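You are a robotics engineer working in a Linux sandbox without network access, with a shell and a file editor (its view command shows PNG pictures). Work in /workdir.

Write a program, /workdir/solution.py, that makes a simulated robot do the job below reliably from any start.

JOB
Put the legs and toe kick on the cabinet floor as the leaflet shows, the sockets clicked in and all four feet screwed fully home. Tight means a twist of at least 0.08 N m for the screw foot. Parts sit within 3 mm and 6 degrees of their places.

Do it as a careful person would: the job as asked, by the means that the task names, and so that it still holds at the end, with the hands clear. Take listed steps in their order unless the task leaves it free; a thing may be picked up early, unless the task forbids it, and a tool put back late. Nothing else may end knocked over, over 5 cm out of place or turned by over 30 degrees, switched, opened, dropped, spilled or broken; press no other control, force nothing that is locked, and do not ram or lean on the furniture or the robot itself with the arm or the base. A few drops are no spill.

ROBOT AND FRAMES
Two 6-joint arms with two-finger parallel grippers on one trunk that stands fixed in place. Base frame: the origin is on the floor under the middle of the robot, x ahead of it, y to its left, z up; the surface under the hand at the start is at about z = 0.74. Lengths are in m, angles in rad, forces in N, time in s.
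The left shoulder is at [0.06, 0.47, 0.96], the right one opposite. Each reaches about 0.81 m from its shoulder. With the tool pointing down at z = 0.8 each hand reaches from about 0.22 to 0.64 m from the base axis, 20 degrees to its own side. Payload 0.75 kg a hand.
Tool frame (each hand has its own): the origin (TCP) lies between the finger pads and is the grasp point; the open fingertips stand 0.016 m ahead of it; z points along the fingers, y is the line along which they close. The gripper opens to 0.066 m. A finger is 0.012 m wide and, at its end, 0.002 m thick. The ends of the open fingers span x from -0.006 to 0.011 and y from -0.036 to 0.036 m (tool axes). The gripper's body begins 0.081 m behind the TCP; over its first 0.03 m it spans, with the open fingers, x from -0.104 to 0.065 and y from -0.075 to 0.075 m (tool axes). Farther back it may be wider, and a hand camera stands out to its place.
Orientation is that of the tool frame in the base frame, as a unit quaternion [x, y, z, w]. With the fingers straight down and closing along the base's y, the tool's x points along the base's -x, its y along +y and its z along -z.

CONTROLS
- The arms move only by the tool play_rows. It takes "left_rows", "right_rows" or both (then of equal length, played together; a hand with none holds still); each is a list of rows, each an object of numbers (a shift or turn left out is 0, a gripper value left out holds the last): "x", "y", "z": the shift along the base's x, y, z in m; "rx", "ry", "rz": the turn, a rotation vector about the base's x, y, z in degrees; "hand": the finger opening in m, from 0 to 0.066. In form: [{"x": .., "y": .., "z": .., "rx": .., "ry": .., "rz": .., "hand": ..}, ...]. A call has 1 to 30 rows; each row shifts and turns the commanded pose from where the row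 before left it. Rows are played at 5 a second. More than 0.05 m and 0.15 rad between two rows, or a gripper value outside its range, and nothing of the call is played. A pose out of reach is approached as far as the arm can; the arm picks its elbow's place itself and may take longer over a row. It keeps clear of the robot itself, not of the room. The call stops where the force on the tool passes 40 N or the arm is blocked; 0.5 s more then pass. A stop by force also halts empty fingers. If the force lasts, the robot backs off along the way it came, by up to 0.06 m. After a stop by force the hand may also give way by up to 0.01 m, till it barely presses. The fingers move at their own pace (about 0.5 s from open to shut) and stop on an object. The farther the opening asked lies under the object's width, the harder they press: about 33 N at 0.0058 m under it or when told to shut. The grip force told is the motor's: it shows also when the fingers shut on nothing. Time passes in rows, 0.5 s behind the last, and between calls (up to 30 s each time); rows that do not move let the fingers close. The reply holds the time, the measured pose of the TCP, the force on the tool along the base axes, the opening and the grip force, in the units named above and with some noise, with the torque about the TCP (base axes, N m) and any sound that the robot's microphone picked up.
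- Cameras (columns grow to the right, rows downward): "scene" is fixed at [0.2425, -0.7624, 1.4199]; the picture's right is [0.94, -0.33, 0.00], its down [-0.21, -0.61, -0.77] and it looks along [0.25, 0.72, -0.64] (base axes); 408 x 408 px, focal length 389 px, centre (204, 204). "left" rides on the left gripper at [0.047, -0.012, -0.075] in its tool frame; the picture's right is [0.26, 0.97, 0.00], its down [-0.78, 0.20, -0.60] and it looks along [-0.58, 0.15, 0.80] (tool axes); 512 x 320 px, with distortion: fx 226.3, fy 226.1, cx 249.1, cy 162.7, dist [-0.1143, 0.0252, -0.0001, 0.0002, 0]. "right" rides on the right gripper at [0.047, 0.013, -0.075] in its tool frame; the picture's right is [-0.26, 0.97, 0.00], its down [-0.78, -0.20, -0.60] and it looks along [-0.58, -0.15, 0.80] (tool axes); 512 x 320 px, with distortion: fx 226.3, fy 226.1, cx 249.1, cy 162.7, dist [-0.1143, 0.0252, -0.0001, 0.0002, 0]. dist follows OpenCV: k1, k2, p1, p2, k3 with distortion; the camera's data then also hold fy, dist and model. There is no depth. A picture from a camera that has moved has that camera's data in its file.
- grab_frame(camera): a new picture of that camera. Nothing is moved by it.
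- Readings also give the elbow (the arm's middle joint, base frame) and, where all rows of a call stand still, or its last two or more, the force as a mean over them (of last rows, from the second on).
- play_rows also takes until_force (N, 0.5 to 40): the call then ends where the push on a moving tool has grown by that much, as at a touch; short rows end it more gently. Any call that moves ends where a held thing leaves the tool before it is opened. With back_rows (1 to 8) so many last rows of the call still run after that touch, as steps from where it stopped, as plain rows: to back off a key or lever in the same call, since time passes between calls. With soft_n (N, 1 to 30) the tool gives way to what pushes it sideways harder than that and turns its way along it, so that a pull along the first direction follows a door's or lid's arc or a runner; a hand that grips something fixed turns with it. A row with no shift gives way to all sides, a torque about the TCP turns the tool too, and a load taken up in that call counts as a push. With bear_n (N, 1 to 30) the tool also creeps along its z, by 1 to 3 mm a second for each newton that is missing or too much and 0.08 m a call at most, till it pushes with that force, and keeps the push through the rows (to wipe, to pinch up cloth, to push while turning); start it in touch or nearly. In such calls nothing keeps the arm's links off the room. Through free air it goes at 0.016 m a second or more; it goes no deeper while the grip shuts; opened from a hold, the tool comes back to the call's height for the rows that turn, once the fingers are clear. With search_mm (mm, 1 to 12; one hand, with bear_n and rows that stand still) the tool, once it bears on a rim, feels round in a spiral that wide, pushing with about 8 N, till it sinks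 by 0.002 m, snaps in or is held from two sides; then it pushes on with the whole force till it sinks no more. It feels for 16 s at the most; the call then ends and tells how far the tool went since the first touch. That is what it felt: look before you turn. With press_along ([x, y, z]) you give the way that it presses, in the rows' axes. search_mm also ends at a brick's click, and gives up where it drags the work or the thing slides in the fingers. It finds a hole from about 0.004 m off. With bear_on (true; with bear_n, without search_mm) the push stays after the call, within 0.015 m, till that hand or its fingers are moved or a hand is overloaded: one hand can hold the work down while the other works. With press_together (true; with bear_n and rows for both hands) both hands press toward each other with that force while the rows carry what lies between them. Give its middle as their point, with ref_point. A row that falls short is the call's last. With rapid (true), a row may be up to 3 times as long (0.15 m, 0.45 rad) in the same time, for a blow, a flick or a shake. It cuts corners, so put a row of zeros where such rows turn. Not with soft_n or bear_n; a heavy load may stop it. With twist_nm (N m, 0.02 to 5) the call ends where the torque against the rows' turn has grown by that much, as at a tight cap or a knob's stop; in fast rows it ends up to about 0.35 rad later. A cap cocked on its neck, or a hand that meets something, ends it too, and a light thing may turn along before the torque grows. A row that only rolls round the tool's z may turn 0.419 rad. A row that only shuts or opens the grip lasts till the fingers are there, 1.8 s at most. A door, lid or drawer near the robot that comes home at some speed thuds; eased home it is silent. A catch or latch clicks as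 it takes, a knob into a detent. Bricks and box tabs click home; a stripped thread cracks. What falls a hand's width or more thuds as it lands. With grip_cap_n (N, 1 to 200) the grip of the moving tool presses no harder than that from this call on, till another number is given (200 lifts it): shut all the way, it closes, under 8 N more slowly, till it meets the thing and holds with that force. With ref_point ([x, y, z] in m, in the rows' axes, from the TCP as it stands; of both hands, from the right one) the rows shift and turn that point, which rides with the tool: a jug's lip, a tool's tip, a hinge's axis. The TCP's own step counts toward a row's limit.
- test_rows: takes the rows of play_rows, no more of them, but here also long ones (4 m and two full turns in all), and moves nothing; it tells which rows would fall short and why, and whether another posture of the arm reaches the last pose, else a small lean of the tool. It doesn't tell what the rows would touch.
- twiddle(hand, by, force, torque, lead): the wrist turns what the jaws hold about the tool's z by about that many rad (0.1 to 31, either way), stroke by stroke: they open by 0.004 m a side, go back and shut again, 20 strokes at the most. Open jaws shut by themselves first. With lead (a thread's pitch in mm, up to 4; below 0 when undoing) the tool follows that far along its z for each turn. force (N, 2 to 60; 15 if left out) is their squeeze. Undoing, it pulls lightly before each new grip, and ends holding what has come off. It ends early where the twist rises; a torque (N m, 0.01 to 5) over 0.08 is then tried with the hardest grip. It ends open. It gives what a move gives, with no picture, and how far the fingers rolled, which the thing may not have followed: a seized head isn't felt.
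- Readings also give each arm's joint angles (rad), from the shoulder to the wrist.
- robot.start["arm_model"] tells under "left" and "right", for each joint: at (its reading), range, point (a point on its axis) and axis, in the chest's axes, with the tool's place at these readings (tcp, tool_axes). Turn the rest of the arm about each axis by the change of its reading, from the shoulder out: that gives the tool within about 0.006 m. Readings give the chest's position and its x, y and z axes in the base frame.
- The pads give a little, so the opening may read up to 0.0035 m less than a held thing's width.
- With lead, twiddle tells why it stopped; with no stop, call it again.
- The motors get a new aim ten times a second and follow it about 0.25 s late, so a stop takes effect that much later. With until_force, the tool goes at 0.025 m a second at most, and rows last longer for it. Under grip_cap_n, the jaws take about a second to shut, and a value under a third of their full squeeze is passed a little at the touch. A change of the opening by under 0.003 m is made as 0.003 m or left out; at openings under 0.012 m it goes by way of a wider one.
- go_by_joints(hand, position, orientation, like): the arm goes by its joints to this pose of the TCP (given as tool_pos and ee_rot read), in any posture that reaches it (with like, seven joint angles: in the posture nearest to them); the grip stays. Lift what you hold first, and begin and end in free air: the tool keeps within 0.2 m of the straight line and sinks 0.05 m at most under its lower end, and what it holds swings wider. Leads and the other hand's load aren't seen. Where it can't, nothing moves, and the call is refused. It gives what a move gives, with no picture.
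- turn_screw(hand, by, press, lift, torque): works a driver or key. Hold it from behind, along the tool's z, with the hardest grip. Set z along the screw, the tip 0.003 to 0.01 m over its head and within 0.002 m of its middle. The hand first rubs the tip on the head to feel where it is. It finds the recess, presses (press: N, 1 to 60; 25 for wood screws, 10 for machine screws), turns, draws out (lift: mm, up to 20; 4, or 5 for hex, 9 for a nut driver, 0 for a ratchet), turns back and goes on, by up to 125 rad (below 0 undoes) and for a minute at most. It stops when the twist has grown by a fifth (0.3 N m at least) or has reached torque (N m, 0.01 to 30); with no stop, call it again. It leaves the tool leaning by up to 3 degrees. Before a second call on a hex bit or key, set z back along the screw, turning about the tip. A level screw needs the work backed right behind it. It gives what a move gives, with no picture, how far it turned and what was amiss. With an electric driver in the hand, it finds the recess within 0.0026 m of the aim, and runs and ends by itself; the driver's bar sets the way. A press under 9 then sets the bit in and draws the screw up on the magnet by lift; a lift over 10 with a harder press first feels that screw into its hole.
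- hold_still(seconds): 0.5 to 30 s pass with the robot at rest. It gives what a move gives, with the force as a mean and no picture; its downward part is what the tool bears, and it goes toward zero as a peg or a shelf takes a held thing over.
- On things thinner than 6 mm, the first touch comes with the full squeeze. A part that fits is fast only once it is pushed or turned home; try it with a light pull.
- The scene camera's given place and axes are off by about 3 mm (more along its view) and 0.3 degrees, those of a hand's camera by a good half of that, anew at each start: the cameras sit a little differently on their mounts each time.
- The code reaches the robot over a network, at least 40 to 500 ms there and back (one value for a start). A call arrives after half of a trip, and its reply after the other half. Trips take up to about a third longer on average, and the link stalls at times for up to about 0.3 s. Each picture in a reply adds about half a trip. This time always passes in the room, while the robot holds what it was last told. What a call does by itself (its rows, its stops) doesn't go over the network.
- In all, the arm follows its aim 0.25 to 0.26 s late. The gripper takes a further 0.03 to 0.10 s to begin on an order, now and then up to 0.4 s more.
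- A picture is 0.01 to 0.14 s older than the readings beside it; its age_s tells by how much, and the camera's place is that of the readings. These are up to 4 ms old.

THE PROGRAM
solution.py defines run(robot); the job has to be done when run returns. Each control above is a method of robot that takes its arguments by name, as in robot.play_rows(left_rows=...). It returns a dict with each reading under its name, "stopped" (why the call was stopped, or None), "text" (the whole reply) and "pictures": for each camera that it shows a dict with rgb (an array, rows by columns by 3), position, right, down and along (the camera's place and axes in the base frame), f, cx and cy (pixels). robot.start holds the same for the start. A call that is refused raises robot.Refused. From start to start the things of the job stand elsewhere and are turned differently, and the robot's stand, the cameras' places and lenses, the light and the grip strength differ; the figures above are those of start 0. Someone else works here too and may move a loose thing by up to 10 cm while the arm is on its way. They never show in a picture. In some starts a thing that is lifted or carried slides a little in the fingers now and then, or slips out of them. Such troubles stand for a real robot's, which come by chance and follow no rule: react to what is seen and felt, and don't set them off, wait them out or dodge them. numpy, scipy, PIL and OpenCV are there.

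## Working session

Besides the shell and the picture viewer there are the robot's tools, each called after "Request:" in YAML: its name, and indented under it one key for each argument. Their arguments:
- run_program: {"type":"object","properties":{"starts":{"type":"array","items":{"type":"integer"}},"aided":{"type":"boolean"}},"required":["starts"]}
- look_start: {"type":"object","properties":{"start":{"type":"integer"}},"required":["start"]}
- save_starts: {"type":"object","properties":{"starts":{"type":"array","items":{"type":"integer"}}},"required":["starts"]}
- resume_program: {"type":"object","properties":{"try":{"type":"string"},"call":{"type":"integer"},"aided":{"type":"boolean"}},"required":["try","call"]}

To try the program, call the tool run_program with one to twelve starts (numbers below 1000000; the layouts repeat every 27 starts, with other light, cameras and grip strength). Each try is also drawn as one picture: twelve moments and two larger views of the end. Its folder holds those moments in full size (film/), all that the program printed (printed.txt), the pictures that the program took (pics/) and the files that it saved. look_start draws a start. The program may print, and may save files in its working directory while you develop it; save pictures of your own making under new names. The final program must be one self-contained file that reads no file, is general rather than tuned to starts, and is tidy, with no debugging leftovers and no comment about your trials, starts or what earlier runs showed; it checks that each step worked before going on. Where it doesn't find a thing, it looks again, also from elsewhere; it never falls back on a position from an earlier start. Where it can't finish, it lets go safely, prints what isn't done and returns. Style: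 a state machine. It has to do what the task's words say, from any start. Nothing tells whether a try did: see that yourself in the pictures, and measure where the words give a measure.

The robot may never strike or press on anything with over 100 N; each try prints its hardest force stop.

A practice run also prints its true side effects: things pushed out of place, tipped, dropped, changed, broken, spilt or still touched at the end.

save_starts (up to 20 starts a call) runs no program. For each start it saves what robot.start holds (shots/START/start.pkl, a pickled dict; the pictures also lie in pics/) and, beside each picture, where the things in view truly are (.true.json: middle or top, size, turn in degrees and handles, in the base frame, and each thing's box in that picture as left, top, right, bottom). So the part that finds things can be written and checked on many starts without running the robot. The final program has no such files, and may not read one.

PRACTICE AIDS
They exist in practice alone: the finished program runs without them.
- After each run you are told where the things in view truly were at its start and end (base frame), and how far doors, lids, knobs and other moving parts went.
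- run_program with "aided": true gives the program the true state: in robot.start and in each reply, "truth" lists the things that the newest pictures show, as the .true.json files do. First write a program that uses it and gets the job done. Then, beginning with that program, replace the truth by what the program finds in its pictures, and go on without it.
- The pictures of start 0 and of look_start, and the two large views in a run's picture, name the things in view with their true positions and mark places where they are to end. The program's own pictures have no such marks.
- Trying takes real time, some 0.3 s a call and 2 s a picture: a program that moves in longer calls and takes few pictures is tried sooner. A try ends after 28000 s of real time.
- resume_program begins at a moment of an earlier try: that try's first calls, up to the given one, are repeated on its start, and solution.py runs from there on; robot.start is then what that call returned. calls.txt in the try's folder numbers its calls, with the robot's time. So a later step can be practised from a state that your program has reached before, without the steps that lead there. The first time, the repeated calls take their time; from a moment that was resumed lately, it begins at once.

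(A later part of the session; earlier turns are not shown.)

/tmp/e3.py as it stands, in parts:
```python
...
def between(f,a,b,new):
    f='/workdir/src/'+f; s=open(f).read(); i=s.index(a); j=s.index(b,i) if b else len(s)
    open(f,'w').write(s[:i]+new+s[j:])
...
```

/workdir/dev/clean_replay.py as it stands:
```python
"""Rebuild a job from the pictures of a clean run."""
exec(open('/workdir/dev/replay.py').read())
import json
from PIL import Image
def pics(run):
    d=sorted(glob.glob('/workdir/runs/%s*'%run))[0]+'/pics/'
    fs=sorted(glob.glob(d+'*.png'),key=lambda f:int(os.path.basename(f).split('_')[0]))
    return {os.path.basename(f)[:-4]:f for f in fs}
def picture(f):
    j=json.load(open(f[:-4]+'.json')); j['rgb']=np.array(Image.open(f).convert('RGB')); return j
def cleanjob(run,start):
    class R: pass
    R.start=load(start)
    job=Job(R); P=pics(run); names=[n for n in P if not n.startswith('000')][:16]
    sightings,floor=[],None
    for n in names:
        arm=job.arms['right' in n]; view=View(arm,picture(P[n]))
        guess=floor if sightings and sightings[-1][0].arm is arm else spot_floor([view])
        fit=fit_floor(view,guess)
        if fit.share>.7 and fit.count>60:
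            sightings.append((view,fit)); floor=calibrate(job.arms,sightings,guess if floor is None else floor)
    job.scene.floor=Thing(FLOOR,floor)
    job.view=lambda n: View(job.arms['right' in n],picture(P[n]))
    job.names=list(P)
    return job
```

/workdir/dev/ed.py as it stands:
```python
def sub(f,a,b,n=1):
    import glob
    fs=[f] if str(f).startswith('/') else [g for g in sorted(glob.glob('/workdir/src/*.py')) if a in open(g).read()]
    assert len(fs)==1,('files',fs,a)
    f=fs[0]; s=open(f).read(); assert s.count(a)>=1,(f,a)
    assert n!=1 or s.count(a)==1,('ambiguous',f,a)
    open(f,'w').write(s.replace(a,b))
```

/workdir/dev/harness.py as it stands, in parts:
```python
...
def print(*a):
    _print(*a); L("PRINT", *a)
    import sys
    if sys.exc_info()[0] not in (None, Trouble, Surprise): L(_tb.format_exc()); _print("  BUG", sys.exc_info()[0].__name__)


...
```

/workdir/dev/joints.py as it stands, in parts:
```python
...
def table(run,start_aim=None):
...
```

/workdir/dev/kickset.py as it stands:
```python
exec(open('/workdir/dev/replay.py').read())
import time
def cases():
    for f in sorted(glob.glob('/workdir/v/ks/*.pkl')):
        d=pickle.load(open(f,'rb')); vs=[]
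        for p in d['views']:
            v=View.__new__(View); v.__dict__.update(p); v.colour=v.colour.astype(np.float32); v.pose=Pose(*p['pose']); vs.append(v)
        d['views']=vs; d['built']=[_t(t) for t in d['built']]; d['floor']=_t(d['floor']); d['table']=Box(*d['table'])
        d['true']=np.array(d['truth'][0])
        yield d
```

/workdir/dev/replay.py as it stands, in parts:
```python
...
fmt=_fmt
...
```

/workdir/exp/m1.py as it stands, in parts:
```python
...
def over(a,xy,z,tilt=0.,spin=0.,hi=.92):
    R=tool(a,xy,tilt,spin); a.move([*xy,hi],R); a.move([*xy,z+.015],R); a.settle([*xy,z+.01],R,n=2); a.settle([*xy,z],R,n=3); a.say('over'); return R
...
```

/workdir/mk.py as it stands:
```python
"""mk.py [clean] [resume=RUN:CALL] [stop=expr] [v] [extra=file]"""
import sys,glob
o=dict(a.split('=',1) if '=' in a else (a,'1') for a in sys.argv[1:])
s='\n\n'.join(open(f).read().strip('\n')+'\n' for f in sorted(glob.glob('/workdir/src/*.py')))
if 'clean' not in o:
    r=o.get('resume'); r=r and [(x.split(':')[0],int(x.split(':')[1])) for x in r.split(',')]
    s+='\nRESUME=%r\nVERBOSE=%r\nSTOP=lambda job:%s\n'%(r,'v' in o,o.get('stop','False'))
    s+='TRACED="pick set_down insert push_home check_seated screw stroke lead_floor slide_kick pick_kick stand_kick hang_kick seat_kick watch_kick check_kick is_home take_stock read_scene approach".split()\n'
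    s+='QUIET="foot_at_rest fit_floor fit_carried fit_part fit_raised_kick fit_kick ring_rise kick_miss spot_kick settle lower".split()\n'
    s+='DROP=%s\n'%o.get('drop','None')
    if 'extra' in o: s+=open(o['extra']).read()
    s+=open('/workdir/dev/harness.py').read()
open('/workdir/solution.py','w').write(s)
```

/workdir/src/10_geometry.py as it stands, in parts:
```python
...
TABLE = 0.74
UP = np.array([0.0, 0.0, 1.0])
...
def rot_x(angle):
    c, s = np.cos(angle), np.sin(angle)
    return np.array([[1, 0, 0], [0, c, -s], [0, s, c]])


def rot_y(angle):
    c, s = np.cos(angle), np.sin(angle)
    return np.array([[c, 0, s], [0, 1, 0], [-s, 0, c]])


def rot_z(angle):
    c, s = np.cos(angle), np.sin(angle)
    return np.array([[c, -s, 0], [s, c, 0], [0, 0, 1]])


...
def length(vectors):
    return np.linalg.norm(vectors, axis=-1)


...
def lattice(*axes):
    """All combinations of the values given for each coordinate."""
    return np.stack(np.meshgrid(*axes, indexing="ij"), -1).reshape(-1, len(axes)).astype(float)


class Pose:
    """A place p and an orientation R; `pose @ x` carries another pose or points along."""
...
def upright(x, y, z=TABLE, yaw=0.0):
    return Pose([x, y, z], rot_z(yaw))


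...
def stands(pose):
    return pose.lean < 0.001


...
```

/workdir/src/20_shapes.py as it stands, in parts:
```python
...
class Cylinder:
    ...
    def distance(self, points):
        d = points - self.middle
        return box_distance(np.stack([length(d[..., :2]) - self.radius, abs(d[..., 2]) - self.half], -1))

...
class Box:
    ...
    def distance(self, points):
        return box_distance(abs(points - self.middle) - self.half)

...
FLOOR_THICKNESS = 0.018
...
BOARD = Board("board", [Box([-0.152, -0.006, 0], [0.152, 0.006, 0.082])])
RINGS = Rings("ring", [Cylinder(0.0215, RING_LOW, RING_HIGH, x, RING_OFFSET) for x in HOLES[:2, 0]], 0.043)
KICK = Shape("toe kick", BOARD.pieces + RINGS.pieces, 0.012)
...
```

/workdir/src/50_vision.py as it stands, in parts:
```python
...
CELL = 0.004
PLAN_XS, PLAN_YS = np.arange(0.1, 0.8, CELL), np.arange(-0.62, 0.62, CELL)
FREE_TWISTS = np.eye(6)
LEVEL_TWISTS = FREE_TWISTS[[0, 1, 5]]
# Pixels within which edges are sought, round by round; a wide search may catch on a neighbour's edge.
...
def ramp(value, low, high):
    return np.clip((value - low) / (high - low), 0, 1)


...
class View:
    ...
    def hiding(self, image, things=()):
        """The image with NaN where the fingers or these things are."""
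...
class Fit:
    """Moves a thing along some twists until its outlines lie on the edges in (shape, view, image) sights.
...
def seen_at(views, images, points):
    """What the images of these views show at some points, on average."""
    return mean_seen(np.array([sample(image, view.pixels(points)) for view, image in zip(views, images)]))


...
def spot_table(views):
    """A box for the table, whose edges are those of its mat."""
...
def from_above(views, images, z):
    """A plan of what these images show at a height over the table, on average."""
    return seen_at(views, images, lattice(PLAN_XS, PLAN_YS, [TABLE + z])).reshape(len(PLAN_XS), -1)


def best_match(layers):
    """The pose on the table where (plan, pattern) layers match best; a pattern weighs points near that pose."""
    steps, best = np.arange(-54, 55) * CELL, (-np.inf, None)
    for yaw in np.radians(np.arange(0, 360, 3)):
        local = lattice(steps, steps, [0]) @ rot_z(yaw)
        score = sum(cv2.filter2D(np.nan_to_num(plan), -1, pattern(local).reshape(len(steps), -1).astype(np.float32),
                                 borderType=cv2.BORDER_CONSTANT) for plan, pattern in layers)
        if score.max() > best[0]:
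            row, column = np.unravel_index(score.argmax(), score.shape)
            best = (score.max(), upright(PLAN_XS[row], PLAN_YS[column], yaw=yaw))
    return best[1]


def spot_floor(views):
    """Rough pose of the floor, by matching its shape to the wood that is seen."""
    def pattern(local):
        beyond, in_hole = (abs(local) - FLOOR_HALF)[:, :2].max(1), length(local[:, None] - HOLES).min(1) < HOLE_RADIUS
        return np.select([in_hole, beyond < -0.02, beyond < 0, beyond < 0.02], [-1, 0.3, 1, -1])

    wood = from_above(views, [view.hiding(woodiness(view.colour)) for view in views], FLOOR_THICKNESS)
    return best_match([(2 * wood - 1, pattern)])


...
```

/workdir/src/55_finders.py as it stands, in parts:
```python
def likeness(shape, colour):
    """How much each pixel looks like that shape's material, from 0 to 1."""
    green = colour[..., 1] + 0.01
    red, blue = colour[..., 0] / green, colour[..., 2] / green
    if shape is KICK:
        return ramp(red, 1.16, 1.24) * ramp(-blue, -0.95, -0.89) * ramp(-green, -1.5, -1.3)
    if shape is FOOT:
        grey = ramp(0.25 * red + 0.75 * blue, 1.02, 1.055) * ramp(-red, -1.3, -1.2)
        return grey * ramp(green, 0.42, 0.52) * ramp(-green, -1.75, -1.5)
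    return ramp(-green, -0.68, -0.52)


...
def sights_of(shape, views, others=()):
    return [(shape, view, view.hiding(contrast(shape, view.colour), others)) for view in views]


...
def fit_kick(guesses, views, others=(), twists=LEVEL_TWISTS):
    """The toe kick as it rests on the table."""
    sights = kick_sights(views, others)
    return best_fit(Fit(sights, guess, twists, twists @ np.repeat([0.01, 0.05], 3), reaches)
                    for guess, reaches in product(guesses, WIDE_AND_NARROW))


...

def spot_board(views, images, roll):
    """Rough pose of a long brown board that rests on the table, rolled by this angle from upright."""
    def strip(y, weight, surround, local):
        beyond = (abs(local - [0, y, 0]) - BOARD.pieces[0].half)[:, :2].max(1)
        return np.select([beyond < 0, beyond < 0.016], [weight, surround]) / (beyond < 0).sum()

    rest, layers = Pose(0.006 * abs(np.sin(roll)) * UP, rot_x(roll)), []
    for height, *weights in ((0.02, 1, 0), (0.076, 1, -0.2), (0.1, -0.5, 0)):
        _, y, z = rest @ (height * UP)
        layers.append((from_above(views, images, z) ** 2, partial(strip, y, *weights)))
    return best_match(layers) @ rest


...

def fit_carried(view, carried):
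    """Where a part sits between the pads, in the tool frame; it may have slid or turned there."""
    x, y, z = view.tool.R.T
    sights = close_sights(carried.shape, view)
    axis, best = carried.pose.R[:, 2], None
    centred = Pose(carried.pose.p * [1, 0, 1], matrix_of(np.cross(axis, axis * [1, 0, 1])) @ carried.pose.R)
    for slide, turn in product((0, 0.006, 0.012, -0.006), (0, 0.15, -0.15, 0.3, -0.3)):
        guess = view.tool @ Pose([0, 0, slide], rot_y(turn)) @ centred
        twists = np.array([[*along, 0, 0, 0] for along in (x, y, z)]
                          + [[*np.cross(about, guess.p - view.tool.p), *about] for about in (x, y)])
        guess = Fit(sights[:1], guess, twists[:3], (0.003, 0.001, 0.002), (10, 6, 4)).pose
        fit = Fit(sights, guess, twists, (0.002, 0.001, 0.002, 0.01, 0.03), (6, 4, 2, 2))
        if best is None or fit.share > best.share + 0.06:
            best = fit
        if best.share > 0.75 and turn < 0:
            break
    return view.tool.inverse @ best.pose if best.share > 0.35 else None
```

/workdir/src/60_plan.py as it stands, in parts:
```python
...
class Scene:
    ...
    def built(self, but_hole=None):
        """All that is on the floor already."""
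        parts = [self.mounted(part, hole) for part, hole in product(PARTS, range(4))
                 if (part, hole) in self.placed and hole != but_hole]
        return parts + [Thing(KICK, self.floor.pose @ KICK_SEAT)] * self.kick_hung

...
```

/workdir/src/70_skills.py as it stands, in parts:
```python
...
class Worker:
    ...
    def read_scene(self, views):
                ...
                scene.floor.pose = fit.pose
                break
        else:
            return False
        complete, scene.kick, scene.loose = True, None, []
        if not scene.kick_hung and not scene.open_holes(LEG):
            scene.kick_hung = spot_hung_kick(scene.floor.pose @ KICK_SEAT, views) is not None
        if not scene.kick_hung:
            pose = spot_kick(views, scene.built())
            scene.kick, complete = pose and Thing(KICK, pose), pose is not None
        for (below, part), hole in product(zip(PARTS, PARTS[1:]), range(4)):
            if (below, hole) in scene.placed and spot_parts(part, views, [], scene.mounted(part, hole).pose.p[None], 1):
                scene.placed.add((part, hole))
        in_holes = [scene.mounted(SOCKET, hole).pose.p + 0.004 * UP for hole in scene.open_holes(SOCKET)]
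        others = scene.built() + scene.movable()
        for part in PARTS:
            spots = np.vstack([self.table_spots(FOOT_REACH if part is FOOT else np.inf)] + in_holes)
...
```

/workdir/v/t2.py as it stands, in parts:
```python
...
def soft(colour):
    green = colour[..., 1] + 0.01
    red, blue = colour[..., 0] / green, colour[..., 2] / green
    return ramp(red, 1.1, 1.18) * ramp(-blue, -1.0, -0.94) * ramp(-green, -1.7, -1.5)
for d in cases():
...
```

```bash
cd /workdir && python - <<'E'
exec(open('/workdir/dev/ed.py').read())
sub(0,'''PLAN_XS, PLAN_YS = np.arange(0.1, 0.8, CELL), np.arange(-0.62, 0.62, CELL)
''','''PLAN_XS, PLAN_YS = np.arange(0.1, 0.8, CELL), np.arange(-0.62, 0.62, CELL)
PLAN_SPOTS = lattice(PLAN_XS, PLAN_YS, [TABLE]).reshape(len(PLAN_XS), -1, 3)
''')
sub(0,'''    return seen_at(views, images, lattice(PLAN_XS, PLAN_YS, [TABLE + z])).reshape(len(PLAN_XS), -1)
''','''    return seen_at(views, images, PLAN_SPOTS + z * UP)
''')
s=open('src/50_vision.py').read()
a=s.index('def best_match(layers):'); b=s.index('def spot_floor(views):')
s=s[:a]+'''def best_matches(layers):
    """Poses on the table where (plan, pattern) layers match, the best first; a pattern weighs points near a pose."""
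    steps, yaws, scores = np.arange(-54, 55) * CELL, np.radians(np.arange(0, 360, 3)), []
    for yaw in yaws:
        local = lattice(steps, steps, [0]) @ rot_z(yaw)
        scores.append(sum(cv2.filter2D(np.nan_to_num(plan), -1, pattern(local).reshape(len(steps), -1),
                                       borderType=cv2.BORDER_CONSTANT) for plan, pattern in layers))
    yaws, scores = yaws[np.argmax(scores, 0)], np.max(scores, 0)
    while True:
        best = np.unravel_index(scores.argmax(), scores.shape)
        yield upright(*PLAN_SPOTS[best], yaws[best])
        scores[length(PLAN_SPOTS - PLAN_SPOTS[best]) < 0.12] = -np.inf


'''+s[b:]
s=s.replace('pattern(local).reshape(len(steps), -1),','np.float32(pattern(local).reshape(len(steps), -1)),')
s=s.replace('return best_match([(2 * wood - 1, pattern)])','return next(best_matches([(2 * wood - 1, pattern)]))')
open('src/50_vision.py','w').write(s)
s=open('src/55_finders.py').read()
a=s.index('def spot_board(views, images, roll):'); b=s.index('def fit_carried(')
s=s[:a]+'''def spot_boards(views, images, table, roll):
    """Rough poses of a long brown board that rests on the table, rolled by this angle from upright."""
    def strip(y, weight, surround, local):
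        beyond = (abs(local - [0, y, 0]) - BOARD.pieces[0].half)[:, :2].max(1)
        return np.select([beyond < 0, beyond < 0.016], [weight, surround]) / (beyond < 0).sum()

    rest, layers = Pose(0.006 * abs(np.sin(roll)) * UP, rot_x(roll)), []
    for height, *weights in ((0.02, 1, 0), (0.076, 1, -0.2), (0.1, -0.5, 0)):
        _, y, z = rest @ (height * UP)
        plan = from_above(views, images, z) ** 2 * (table.distance(PLAN_SPOTS) < 0)
        layers.append((plan, partial(strip, y, *weights)))
    for pose in best_matches(layers):
        yield pose @ rest


def spot_kick(views, table, floor, built):
    """The pose of the toe kick: standing, leaning on its rings or on its face, or somewhere between.

    It is sought beside the floor first, then also on that lighter wood.
    The board looks the same four ways round; the rings tell which of them it is.
    """
    beside = [view.hiding(likeness(KICK, view.colour), built + [floor]) for view in views]
    darker = [view.hiding(likeness(KICK, view.colour) * (view.colour[..., 1] < 1.4), built) for view in views]
    searches = [(roll, spot_boards(views, images, table, roll))
                for images, roll in product((beside, darker), np.radians([0, -41, 90, -65, 20]))]
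    rings, middle, best = sights_of(RINGS, views, built), BOARD.pieces[0].middle, (0.85, None)
    for roll, boards in 2 * searches:
        board = next(boards)
        for R in (np.eye(3), rot_x(np.pi), rot_y(np.pi), rot_z(np.pi)):
            guess = board @ Pose(middle - R @ middle, R)
            if guess.lean > 2:
                continue
            if roll:   # a fallen one may be at any lean, also with an edge on something
                guess = fit_kick([guess, over(guess, 0.012)], views, built, FREE_TWISTS).pose
            fit = fit_kick([guess], views, built, FREE_TWISTS if roll else LEVEL_TWISTS)
            if fit.share > 0.55 and fit.count > 150:
                score = fit.share + Fit(rings, fit.pose, FREE_TWISTS[:3], [0.002] * 3, (5, 3, 2)).share
                best = max(best, (score, fit.pose), key=lambda option: option[0])
        if best[0] > 1.2:
            break
    return best[1]


'''+s[b:]
s=s.replace("return ramp(red, 1.16, 1.24) * ramp(-blue, -0.95, -0.89) * ramp(-green, -1.5, -1.3)","return ramp(red, 1.1, 1.18) * ramp(-blue, -1.0, -0.94) * ramp(-green, -1.7, -1.5)")
open('src/55_finders.py','w').write(s)
sub(0,'pose = spot_kick(views, scene.built())','pose = spot_kick(views, scene.table, scene.floor, scene.built())')
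E
grep -n "def upright" -A3 src/10_geometry.py; grep -n "class Box" -A22 src/20_shapes.py | grep -A4 "def distance"
cat > v/t3.py <<'E'
exec(open('/workdir/dev/kickset.py').read())
for d in cases():
    t=time.time(); p=spot_kick(d['views'],d['table'],d['floor'],d['built'])
    if p is None: print('%-8s'%d['name'],d['true']*1e3,None,'%.0fs'%(time.time()-t),flush=True); continue
    f=fit_kick([p],d['views'],d['built'],FREE_TWISTS)
    print('%-8s'%d['name'],d['true']*1e3,fmt(p),'err',(p@(0.041*UP)-d['true'])*1e3,'share %.2f'%f.share,'rings %.2f'%Fit(sights_of(RINGS,d['views'],d['built']), p, FREE_TWISTS[:3], [0.002] * 3, (5, 3, 2)).share,'%.0fs'%(time.time()-t),flush=True)
E
timeout 570 python v/t3.py
```

```text
118:def upright(x, y, z=TABLE, yaw=0.0):
119-    return Pose([x, y, z], rot_z(yaw))
120-
121-
50-    def distance(self, points):
51-        return box_distance(abs(points - self.middle) - self.half)
52-
53-    def crossed(self, eye, rays):
54-        walls = (np.array([-self.half, self.half])[:, None] + self.middle - eye) / (rays + 1e-12)
102_358  [ 558. -333.  781.] <[ 586.2 -330.1  740. ] y89.6 l0.0> err [28.2  2.9  0. ] share 0.88 rings 0.90 4s
103_333  [ 613. -251.  758.] <[ 585.4 -213.4  743.5] y-140.1 l39.8> err [-10.7  17.5  17. ] share 0.89 rings 0.92 9s
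104_402  [662. 286. 758.] <[609.8 284.  742.9] y-91.8 l40.2> err [-25.8  -2.8  16.2] share 0.85 rings 0.45 9s
104_79   [621.  20. 781.] <[587.9  15.4 740. ] y-90.3 l0.0> err [-33.1  -4.6   0. ] share 0.82 rings 0.77 4s
105_393  [308.  -2. 808.] None 77s
106_437  [ 503. -338.  758.] <[ 453.9 -332.8  743.9] y-90.1 l39.8> err [-22.9   5.   17.4] share 0.84 rings 0.73 8s
107_384  [ 602. -364.  781.] <[ 628.1 -368.9  740. ] y89.0 l0.0> err [26.1 -4.9  0. ] share 0.90 rings 0.90 4s
108_382  [ 564. -300.  781.] <[ 586.8 -303.6  740. ] y90.0 l0.0> err [22.8 -3.6  0. ] share 0.92 rings 0.89 4s
109_100  [621.  20. 781.] <[602.2  23.2 740. ] y-89.6 l0.0> err [-18.8   3.2   0. ] share 0.80 rings 0.69 3s
109_409  [561. 317. 758.] <[519.7 319.3 742.9] y-88.7 l40.1> err [-15.    2.9  16.3] share 0.90 rings 0.66 10s
110_406  [ 686. -288.  766.] <[ 639.3 -289.8  752.5] y-91.8 l42.8> err [-19.   -4.7  16.6] share 0.86 rings 0.13 75s
111_330  [644. 365. 758.] <[595.6 362.1 743.3] y-84.7 l39.9> err [-22.2  -0.3  16.7] share 0.87 rings 0.30 86s
112_383  [ 555. -143.  764.] <[ 601.7 -142.7  760.5] y93.1 l53.7> err [13.7 -1.6 20.8] share 0.87 rings 0.77 10s
112_457  [ 513. -184.  781.] <[ 536.7 -179.2  740. ] y105.3 l0.0> err [23.7  4.8  0. ] share 0.92 rings 0.90 4s
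113_346  [300.  -5. 835.] None 75s
113_380  [300.  -5. 835.] None 72s
113_411  [300.  -5. 835.] None 67s
```

```bash
cd /workdir && python - <<'E'
s=open('src/55_finders.py').read()
a=s.index('def spot_kick(views, table'); b=s.index('def fit_carried(')
s=s[:a]+'''def kicks_at(board, views, others):
    """(score, pose) of the toe kick for a board, which looks the same four ways round; the rings tell them apart."""
    rings, middle = sights_of(RINGS, views, others), BOARD.pieces[0].middle
    for R in (np.eye(3), rot_x(np.pi), rot_y(np.pi), rot_z(np.pi)):
        guess = board @ Pose(middle - R @ middle, R)
        if guess.lean > 2:
            continue
        if not stands(board):   # a fallen one may be at any lean, also with an edge on something
            guess = fit_kick([guess, over(guess, 0.012)], views, others, FREE_TWISTS).pose
        fit = fit_kick([guess], views, others, LEVEL_TWISTS if stands(board) else FREE_TWISTS)
        if fit.share > 0.55 and fit.count > 150:
            yield fit.share + Fit(rings, fit.pose, FREE_TWISTS[:3], [0.002] * 3, (5, 3, 2)).share, fit.pose


def spot_kick(views, table, floor, built):
    """The pose of the toe kick: standing, leaning on its rings or on its face, or somewhere between.

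    It is sought beside the floor first, then also on that lighter wood, then at the second-best places.
    """
    beside = [view.hiding(likeness(KICK, view.colour), built + [floor]) for view in views]
    darker = [view.hiding(likeness(KICK, view.colour) * (view.colour[..., 1] < 1.4), built) for view in views]
    rolls, best = np.radians([0, -41, 90, -65, 20]), (0.9, None)
    for searches in 2 * [[spot_boards(views, images, table, roll) for roll in rolls] for images in (beside, darker)]:
        for boards in searches:
            best = max([best, *kicks_at(next(boards), views, built)], key=lambda option: option[0])
            if best[0] > 1.2:
                break
        if best[1]:
            break
    return best[1]


'''+s[b:]
open('src/55_finders.py','w').write(s)
E
grep -n "def stands" -A3 src/*.py; awk 'length>120' src/*.py
cat > v/t3.py <<'E'
exec(open('/workdir/dev/kickset.py').read())
for i,d in enumerate(cases()):
    if i%2!=int(sys.argv[1]) or (d['true'][2]>.79 and d['name'] not in('114_455','113_346','122_423')): continue
    t=time.time(); p=spot_kick(d['views'],d['table'],d['floor'],d['built'])
    if p is None: print('%-8s'%d['name'],d['true']*1e3,None,'%.0fs'%(time.time()-t),flush=True); continue
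    f=fit_kick([p],d['views'],d['built'],FREE_TWISTS)
    print('%-8s'%d['name'],fmt(p),'err',(p@[0,0.026,0.041]-d['true'])*1e3,'share %.2f'%f.share,'rings %.2f'%Fit(sights_of(RINGS,d['views'],d['built']), p, FREE_TWISTS[:3], [0.002] * 3, (5, 3, 2)).share,'%.0fs'%(time.time()-t),flush=True)
E
export OMP_NUM_THREADS=1 OPENBLAS_NUM_THREADS=1; (timeout 570 python v/t3.py 0 > v/o0.txt & timeout 570 python v/t3.py 1 > v/o1.txt; wait); sort v/o0.txt v/o1.txt
```

```text
src/10_geometry.py:126:def stands(pose):
src/10_geometry.py-127-    return pose.lean < 0.001
src/10_geometry.py-128-
src/10_geometry.py-129-
102_358  <[ 586.2 -330.1  740. ] y89.6 l0.0> err [2.2 3.1 0. ] share 0.88 rings 0.90 4s
103_333  <[ 585.4 -213.4  743.5] y-140.1 l39.8> err [2.1 2.2 0.3] share 0.89 rings 0.92 9s
104_402  <[609.8 284.  742.9] y-91.8 l40.2> err [-5.9 -3.4 -0.6] share 0.85 rings 0.45 7s
104_79   <[587.9  15.4 740. ] y-90.3 l0.0> err [-7.1 -4.7  0. ] share 0.82 rings 0.77 4s
106_437  <[ 453.9 -332.8  743.9] y-90.1 l39.8> err [-2.9  5.   0.8] share 0.84 rings 0.73 8s
107_384  <[ 628.1 -368.9  740. ] y89.0 l0.0> err [ 0.2 -4.4  0. ] share 0.90 rings 0.90 3s
108_382  <[ 586.8 -303.6  740. ] y90.0 l0.0> err [-3.2 -3.6  0. ] share 0.92 rings 0.89 3s
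109_100  <[602.2  23.2 740. ] y-89.6 l0.0> err [7.2 3.4 0. ] share 0.80 rings 0.69 3s
109_409  <[519.7 319.3 742.9] y-88.7 l40.1> err [ 4.9  3.4 -0.4] share 0.90 rings 0.66 7s
110_406  <[ 639.3 -289.8  752.5] y-91.8 l42.8> err [ 0.1 -4.1 -1. ] share 0.86 rings 0.13 21s
111_330  <[595.6 362.1 743.3] y-84.7 l39.9> err [-2.4  1.4  0. ] share 0.87 rings 0.30 20s
112_383  <[ 601.7 -142.7  760.5] y93.1 l53.7> err [-1.6 -2.3 -0.2] share 0.87 rings 0.77 7s
112_457  <[ 536.7 -179.2  740. ] y105.3 l0.0> err [-1.3 -2.1  0. ] share 0.92 rings 0.90 3s
113_346  [300.  -5. 835.] None 62s
114_455  <[267.  -21.2 740. ] y-86.9 l0.0> err [-10.   -7.8 -19. ] share 0.69 rings 0.49 39s
114_79   <[595.  -78.4 740. ] y-90.2 l0.0> err [-0.   1.5  0. ] share 0.78 rings 0.76 3s
116_421  <[578.4 328.4 740. ] y73.3 l0.0> err [-2.5 -1.2  0. ] share 0.91 rings 0.85 3s
116_466  <[562.9 338.  743.2] y73.4 l40.2> err [-2.5 -0.7 -0.3] share 0.94 rings 0.82 7s
116_83   <[684.2 108.8 740. ] y97.9 l0.0> err [-3.6 -1.8  0. ] share 0.91 rings 0.96 3s
121_432  <[501.5 361.4 740. ] y-89.7 l0.0> err [-0.5 -4.5  0. ] share 0.78 rings 0.64 3s
121_493  <[501.9 361.6 740. ] y-89.8 l0.0> err [-0.1 -4.4  0. ] share 0.88 rings 0.83 3s
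121_80   <[593.4  65.3 740. ] y-90.4 l0.0> err [-1.6 -4.9  0. ] share 0.82 rings 0.84 3s
122_423  <[808.4 -37.3 791.5] y92.7 l63.6> err [485.2 -33.5 -49. ] share 0.59 rings 1.00 14s
124_370  <[ 494.3 -357.2  740. ] y-89.6 l0.0> err [2.3 7.  0. ] share 0.85 rings 0.79 3s
125_390  <[ 560.2 -231.1  743.3] y-81.4 l40.1> err [ 1.  -1.3 -0. ] share 0.91 rings 0.64 7s
129a     <[ 566.3 -345.2  742.9] y80.0 l40.2> err [ 0.6  1.7 -0.5] share 0.89 rings 0.87 7s
129b     <[ 566.2 -345.2  743.8] y79.9 l40.2> err [0.6 1.9 0.3] share 0.87 rings 0.80 11s
129c     <[ 566.2 -345.1  743.2] y79.9 l40.2> err [ 0.6  1.9 -0.3] share 0.92 rings 0.89 9s
90_363   <[ 599.6 -120.6  767.1] y-98.2 l59.3> err [ 1.6  5.5 -0.3] share 0.82 rings 0.69 7s
90_413   <[ 591.1 -120.4  759.8] y-89.7 l53.4> err [1.5 4.9 0.3] share 0.89 rings 0.69 7s
90_469   <[ 589.3 -115.6  762.1] y-84.6 l50.2> err [1.2 4.6 0.5] share 0.85 rings 0.54 8s
90_527   <[ 591.1 -106.6  759.8] y-89.7 l53.4> err [1.5 4.6 0.4] share 0.89 rings 0.40 8s
```

```bash
cd /workdir && cat > v/t4.py <<'E'
exec(open('/workdir/dev/kickset.py').read())
for i,d in enumerate(cases()):
    if d['name'] not in('122_423','110_406','111_330','104_402','90_527','116_421','129a','104_79'): continue
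    t=time.time(); p=spot_kick(d['views'],d['table'],d['floor'],d['built'])
    f=fit_kick([p],d['views'],d['built'],FREE_TWISTS)
    print('%-8s'%d['name'],fmt(f),'low %.0f'%((p@KICK.skin)[:,2].min()*1e3),'rings',fmt(Fit(sights_of(RINGS,d['views'],d['built']), p, FREE_TWISTS[:3], [0.002] * 3, (5, 3, 2))),flush=True)
E
python v/t4.py
```

```text
104_402  <[609.8 284.  742.9] y-91.8 l40.2> share 0.85 n 1205 low 739 rings <[610.1 283.1 742.6] y-91.8 l40.2> share 0.45 n 20
104_79   <[589.1  15.4 739.6] y-90.3 l1.0> share 0.82 n 1350 low 740 rings <[588.5  15.4 740.6] y-90.3 l0.0> share 0.77 n 172
110_406  <[ 639.3 -289.8  752.5] y-91.8 l42.8> share 0.86 n 1368 low 738 rings <[ 640.3 -290.   753.4] y-91.8 l42.8> share 0.13 n 4
111_330  <[595.6 362.1 743.3] y-84.7 l40.0> share 0.87 n 1401 low 738 rings <[596.1 362.2 744.7] y-84.7 l39.9> share 0.30 n 18
116_421  <[579.  328.3 739.5] y73.3 l0.4> share 0.91 n 1780 low 740 rings <[578.1 328.3 740.9] y73.3 l0.0> share 0.85 n 360
122_423  <[796.5 -38.2 806.6] y90.8 l38.6> share 0.59 n 557 low 711 rings <[807.6 -37.7 790.3] y92.7 l63.6> share 1.00 n 22
129a     <[ 566.3 -345.2  742.9] y80.0 l40.1> share 0.89 n 1445 low 738 rings <[ 565.7 -345.   743.2] y80.0 l40.2> share 0.87 n 238
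90_527   <[ 591.1 -106.7  759.8] y-89.7 l53.4> share 0.89 n 1289 low 739 rings <[ 591.6 -106.4  759.9] y-89.7 l53.4> share 0.40 n 5
```

```bash
cd /workdir && python - <<'E'
exec(open('/workdir/dev/ed.py').read())
sub(0,'''        if fit.share > 0.55 and fit.count > 150:
''','''        clearance = (fit.pose @ KICK.skin)[:, 2].min() - TABLE
        if fit.share > 0.55 and fit.count > 150 and -0.008 < clearance < FLOOR_THICKNESS + 0.008:
''')
E
cat > v/t5.py <<'E'
exec(open('/workdir/dev/clean_replay.py').read())
import time
T={126:(.662,.181),127:(.621,-.08),128:(.621,-.08),129:(.611,-.042),130:(.621,-.08),131:(.621,.02),132:(.621,-.03),133:(.621,-.03),134:(.639,.01),135:(.617,.027),136:(.621,.02),137:(.671,-.13)}
for s in list(T)[int(sys.argv[1])::2]:
    job=cleanjob('079_start%d'%s,s); sc=job.scene
    vs=[job.view(n) for n in job.names if not n.startswith('000')][:28]
    t=time.time(); p=spot_kick(vs,spot_table(vs),sc.floor,[])
    print(s,fmt(p),p and ((p@[0,0.026,0.041])[:2]-T[s])*1e3,'%.0fs'%(time.time()-t),flush=True)
E
```

```text
(no output)
```

Request:
save_starts:
  starts: [126,127,128,130,131,132,133,134,135,136,137]

```text
shots/126: start.pkl, pics/000_scene.true.json, pics/000_right.true.json, pics/000_left.true.json
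shots/127: start.pkl, pics/000_scene.true.json, pics/000_right.true.json, pics/000_left.true.json
shots/128: start.pkl, pics/000_scene.true.json, pics/000_right.true.json, pics/000_left.true.json
shots/130: start.pkl, pics/000_scene.true.json, pics/000_right.true.json, pics/000_left.true.json
shots/131: start.pkl, pics/000_scene.true.json, pics/000_right.true.json, pics/000_left.true.json
shots/132: start.pkl, pics/000_scene.true.json, pics/000_right.true.json, pics/000_left.true.json
shots/133: start.pkl, pics/000_scene.true.json, pics/000_right.true.json, pics/000_left.true.json
shots/134: start.pkl, pics/000_scene.true.json, pics/000_right.true.json, pics/000_left.true.json
shots/135: start.pkl, pics/000_scene.true.json, pics/000_right.true.json, pics/000_left.true.json
shots/136: start.pkl, pics/000_scene.true.json, pics/000_right.true.json, pics/000_left.true.json
shots/137: start.pkl, pics/000_scene.true.json, pics/000_right.true.json, pics/000_left.true.json
```

```bash
cd /workdir && export OMP_NUM_THREADS=1 OPENBLAS_NUM_THREADS=1; (timeout 570 python v/t5.py 0 > v/o0.txt & timeout 570 python v/t5.py 1 > v/o1.txt; wait); sort v/o0.txt v/o1.txt; python mk.py
```

```text
126 <[634.6 187.5 740. ] y-107.1 l0.0> [-2.5 -1.1] 6s
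127 <[594.1 -79.3 740. ] y-89.9 l0.0> [-0.9  0.8] 6s
128 <[590.3 -77.4 740. ] y-89.7 l0.0> [-4.7  2.7] 7s
129 <[635.4 -38.7 740. ] y93.3 l0.0> [-1.6  1.8] 6s
130 <[595.7 -78.  740. ] y-89.7 l0.0> [0.7 2.1] 7s
131 <[587.3  16.8 740. ] y-90.2 l0.0> [-7.7 -3.3] 7s
132 <[602.4 -27.4 740. ] y-89.9 l0.0> [7.4 2.7] 6s
133 <[592.8 -24.7 740. ] y-89.8 l0.0> [-2.2  5.4] 6s
134 <[669.2   2.  740. ] y86.8 l0.0> [ 4.2 -6.5] 6s
135 <[641.6  21.8 740. ] y87.4 l0.0> [-1.4 -4. ] 7s
136 <[600.4  23.1 740. ] y-89.6 l0.0> [5.4 3.3] 7s
137 <[ 644.2 -131.6  740. ] y-90.4 l0.0> [-0.8 -1.8] 7s
```

Request:
run_program:
  starts: [129]
  aided: true

```text
start 129: the program ran to its end; ended at 1996 s after 808 calls; force stops 0; side effects: none; picture: runs/082_start129/film.png
truly, at the start (base frame, m): cabinet floor middle [0.344, -0.004, 0.749], turned -87.0 degrees; cabinet leg middle [0.447, 0.191, 0.782], turned -106.0 degrees; cabinet leg middle [0.503, 0.282, 0.782], turned -101.0 degrees; cabinet leg middle [0.312, -0.362, 0.782], turned -136.0 degrees; cabinet leg middle [0.365, -0.218, 0.782], turned -129.0 degrees; toe kick middle [0.611, -0.042, 0.781], turned 93.0 degrees; leg socket middle [0.297, 0.418, 0.76], turned 98.0 degrees; leg socket middle [0.289, 0.217, 0.76], turned 23.0 degrees; leg socket middle [0.4, 0.394, 0.76], turned 96.0 degrees; leg socket middle [0.533, 0.188, 0.76], turned 108.0 degrees; screw foot middle [0.455, -0.214, 0.757], turned 82.0 degrees; screw foot middle [0.411, -0.302, 0.757], turned -63.0 degrees; screw foot middle [0.645, -0.254, 0.757], turned 107.0 degrees; screw foot middle [0.432, -0.412, 0.757], turned -94.0 degrees
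truly, at the end (base frame, m): cabinet floor middle [0.338, -0.011, 0.749], turned -89.0 degrees; cabinet leg middle [0.415, 0.101, 0.806], turned 119.0 degrees; cabinet leg middle [0.285, 0.098, 0.806], turned -161.0 degrees; cabinet leg middle [0.29, -0.121, 0.806], turned 123.0 degrees; cabinet leg middle [0.421, -0.119, 0.806], turned -179.0 degrees; toe kick middle [0.277, -0.012, 0.799], turned -89.0 degrees; leg socket middle [0.42, -0.119, 0.768], turned 98.0 degrees; leg socket middle [0.285, 0.098, 0.768], turned 13.0 degrees; leg socket middle [0.29, -0.122, 0.768], turned 59.0 degrees; leg socket middle [0.415, 0.101, 0.768], turned 17.0 degrees; screw foot middle [0.421, -0.119, 0.847], turned 9.0 degrees; screw foot middle [0.29, -0.121, 0.847], turned 165.0 degrees; screw foot middle [0.285, 0.098, 0.847], turned -143.0 degrees; screw foot middle [0.415, 0.101, 0.847], turned 87.0 degrees
SOCKETS: the socket is not where it was
KICK: the toe kick slipped out of the right hand
troubles 2 calls 808
```

```bash
cd /workdir && cat dev/s.sh && grep -n "STEP\|PRINT\|pick_kick\|stand_kick\|fit_kick\|spot_kick" runs/082_start129/log.txt | sed -n '10,48p' | cut -c1-170; diff -rq src src_bak8; awk 'length>120' src/*.py
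```

```text
#!/bin/bash
# short log
grep "STEP\|PRINT\|^> \|stopped\|END\|REFUSED\|Error" $(ls -d /workdir/runs/$1* | head -1)/log.txt | cut -c1-${2:-150}
88:      =fit_kick#152 <[635.1 -38.5 740. ] y93.2 l0.0> share 0.82 n 1213
89:      =fit_kick#152 <[635.2 -38.6 740. ] y-86.8 l0.0> share 0.72 n 913
90:    =spot_kick#152 <[635.1 -38.5 740. ] y93.2 l0.0>
112:STEP SOCKETS call 152 t468 cpu36
121:STEP SOCKETS call 168 t514 cpu37
142:STEP SOCKETS call 190 t559 cpu38
151:STEP SOCKETS call 206 t598 cpu38
172:STEP LEGS call 232 t651 cpu39
188:STEP LEGS call 260 t709 cpu40
204:STEP LEGS call 288 t766 cpu41
220:STEP LEGS call 313 t814 cpu42
236:STEP KICK call 338 t866 cpu43
237:> pick_kick R <[-45.    0.   64.7] y-169.1 l37.2> <[-45.   0.  70.] y180.0 l20.0> #338
238:  =fit_kick#341 <[634.4 -38.5 740. ] y93.3 l0.0> share 0.94 n 279
239:  =fit_kick#341 <[634.4 -38.5 740. ] y93.3 l0.0> share 0.93 n 277
240:  =fit_kick#344 <[635.4 -36.8 740. ] y93.1 l0.0> share 0.91 n 148
241:  =fit_kick#344 <[635.2 -38.4 740. ] y93.1 l0.0> share 0.89 n 411
245:PRINT KICK: the toe kick slipped out of the right hand
246:STEP RECOVER call 349 t904 cpu48
252:      =fit_kick#383 <[644.3 625.1 740. ] y0.6 l0.0> share 0.49 n 543
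253:      =fit_kick#383 <[643.9 625.1 740. ] y-179.7 l0.0> share 0.40 n 558
254:      =fit_kick#383 <[676.2 -42.4 745.2] y92.2 l40.4> share 0.83 n 1233
255:      =fit_kick#383 <[676.2 -42.4 745.2] y92.2 l40.3> share 0.83 n 1235
256:      =fit_kick#383 <[677.9 -42.1 743.2] y-88.0 l40.5> share 0.71 n 903
257:      =fit_kick#383 <[677.9 -42.  743.2] y-88.0 l40.5> share 0.70 n 895
258:    =spot_kick#383 <[676.2 -42.4 745.2] y92.2 l40.3>
272:STEP KICK call 383 t1015 cpu59
273:> pick_kick R <[ 0.  0. 70.] y-0.0 l20.0> <[ 0.  0. 70.] y-0.0 l20.0> #383
274:  =fit_kick#387 <[675.7 -41.9 745.2] y92.2 l40.3> share 0.88 n 265
275:  =fit_kick#387 <[675.7 -41.9 745.2] y92.2 l40.3> share 0.88 n 265
276:  =fit_kick#391 <[675.7 -41.8 745.2] y92.2 l40.3> share 0.93 n 182
277:  =fit_kick#391 <[675.7 -41.8 745.2] y92.2 l40.3> share 0.90 n 448
308:STEP KICK call 443 t1180 cpu61
316:STEP FEET call 449 t1200 cpu62
333:STEP FEET call 469 t1243 cpu63
368:STEP FEET call 532 t1370 cpu64
385:STEP FEET call 552 t1409 cpu65
420:STEP FEET call 616 t1546 cpu65
430:STEP FEET call 630 t1582 cpu66
Files src/50_vision.py and src_bak8/50_vision.py differ
Files src/55_finders.py and src_bak8/55_finders.py differ
Files src/70_skills.py and src_bak8/70_skills.py differ
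```

```bash
cd /workdir && for d in runs/0[4-9]*; do if [ -f $d/printed.txt ]; then f=""; grep -q "forced drop" $d/log.txt 2>/dev/null && f="(forced)"; grep -h "slipped\|badly\|not found\|Not done" $d/printed.txt | sort | uniq -c | sed "s#^#${d#runs/} $f #"; fi; done | grep -v forced | cut -c1-150; echo; cat runs/0[5-9]*/printed.txt | grep ":" | sed 's/left\|right/X/' | sort | uniq -c | sort -rn | head -40 | cut -c1-140
```

```text
040_start1        5 KICK: the toe kick is not found
040_start11        4 FEET: a foot is not found
042_start16        2 FEET: a foot is not found
042_start21        5 KICK: the toe kick is not found
042_start21        1 KICK: the toe kick slipped out of the left hand
042_start25        1 KICK: the toe kick slipped out of the right hand
056_start69        1 FEET: the foot slipped out of the right hand
056_start69        1 Not done: foot not in place (1 of 4), foot not tight (2 of 4)
056_start72        1 KICK: the toe kick slipped out of the left hand
058_start69        3 FEET: a foot is not found
064_start78        1 KICK: the toe kick slipped out of the right hand
064_start81        1 KICK: the toe kick slipped out of the right hand
079_start129       14 KICK: the toe kick is not found
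079_start129        1 KICK: the toe kick slipped out of the right hand
079_start129        1 Not done: foot not in place (4 of 4), toe kick not in place, foot not tight (4 of 4)
082_start129        1 KICK: the toe kick slipped out of the right hand

     43 KICK: the toe kick slipped out of the X hand
     33 KICK: the toe kick cannot be brought into reach
     28 KICK: the X arm does not reach a pose
     27 FEET: a foot lies otherwise than was thought
     18 SOCKETS: the socket is not where it was
     14 KICK: the toe kick is not found
     11 KICK: the toe kick is not where it was
     10 SOCKETS: the leg is not where it was
      7 KICK: the X hand missed the toe kick
      6 FEET: the foot is not where it was
      5 FEET: the foot does not go in
      4 FEET: the foot is not in its seat
      4 FEET: the X hand missed the foot
      3 solution.py:1291: RuntimeWarning: invalid value encountered in arccos
      3 LEGS: the leg is not where it was
      3 FEET: a foot is not found
      3 CHECK: a foot is not fully home
      1 SOCKETS: the X hand missed the socket
      1 Not done: foot not in place (4 of 4), toe kick not in place, foot not tight (4 of 4)
      1 Not done: foot not in place (1 of 4), foot not tight (2 of 4)
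      1 KICK: the toe kick is not on the legs
      1 KICK: the rows must be a list of 1 to 30 entries
      1 KICK: the cabinet floor is not where it was
      1 FEET: the foot slipped out of the X hand
      1 FEET: the X hand did not get to its grasp
      1 FEET: the X arm does not reach a pose
      1 FEET: no foot can be reached
      1 FEET: a foot does not get tight
```

```bash
cd /workdir && grep -l "arccos" runs/*/printed.txt; grep -n "arccos" src/*.py; rm -rf src_bak9 && cp -r src src_bak9 && python mk.py clean && python -c "import ast;ast.parse(open('solution.py').read())" && awk 'length>120' solution.py; grep -n "open(\|pickle\|truth\|DROP\|RESUME" solution.py; wc -l solution.py; md5sum solution.py
```

```text
runs/060_start54/printed.txt
runs/061_start57/printed.txt
runs/063_start63/printed.txt
src/10_geometry.py:105:        return np.arccos(np.clip(self.R[2, 2], -1, 1))
src/20_shapes.py:38:                out = rot_z(sign * np.arccos(self.radius / length(eye[:2]))) @ unit(eye * [1, 1, 0])
src/40_arm.py:64:        elbow = np.arccos(np.clip(cosine, -1, 1))
src/40_arm.py:70:                      np.arccos(np.clip(hand[2, 2], -1, 1)), np.arctan2(hand[2, 1], -hand[2, 0])])
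2358 solution.py
bde2f915d9b4a9cc78876c11e10978c7  solution.py
```

```bash
cd /workdir && sed -n 28,42p src/20_shapes.py
```

```text
    def edges(self, eye):
        """Points of the silhouette, their tangents and directions that lead out of the solid."""
        eye, around, found = eye - self.middle, circle(48), []
        for sign in (-1, 1):
            rim = around * self.radius + sign * self.half * UP
            keep = (around @ eye > self.radius) != (sign * eye[2] > self.half)
            found.append((rim[keep], np.cross(UP, around[keep]), around[keep] + sign * UP))
        if length(eye[:2]) > 1.05 * self.radius:
            levels = np.arange(0.002 - self.half, self.half - 0.001, 0.003)[:, None]
            for sign in (-1, 1):
                out = rot_z(sign * np.arccos(self.radius / length(eye[:2]))) @ unit(eye * [1, 1, 0])
                side = out * self.radius + levels * UP
                found.append((side, 0 * side + UP, 0 * side + out))
        points, tangents, outward = map(np.vstack, zip(*found))
        return points + self.middle, tangents, outward
```

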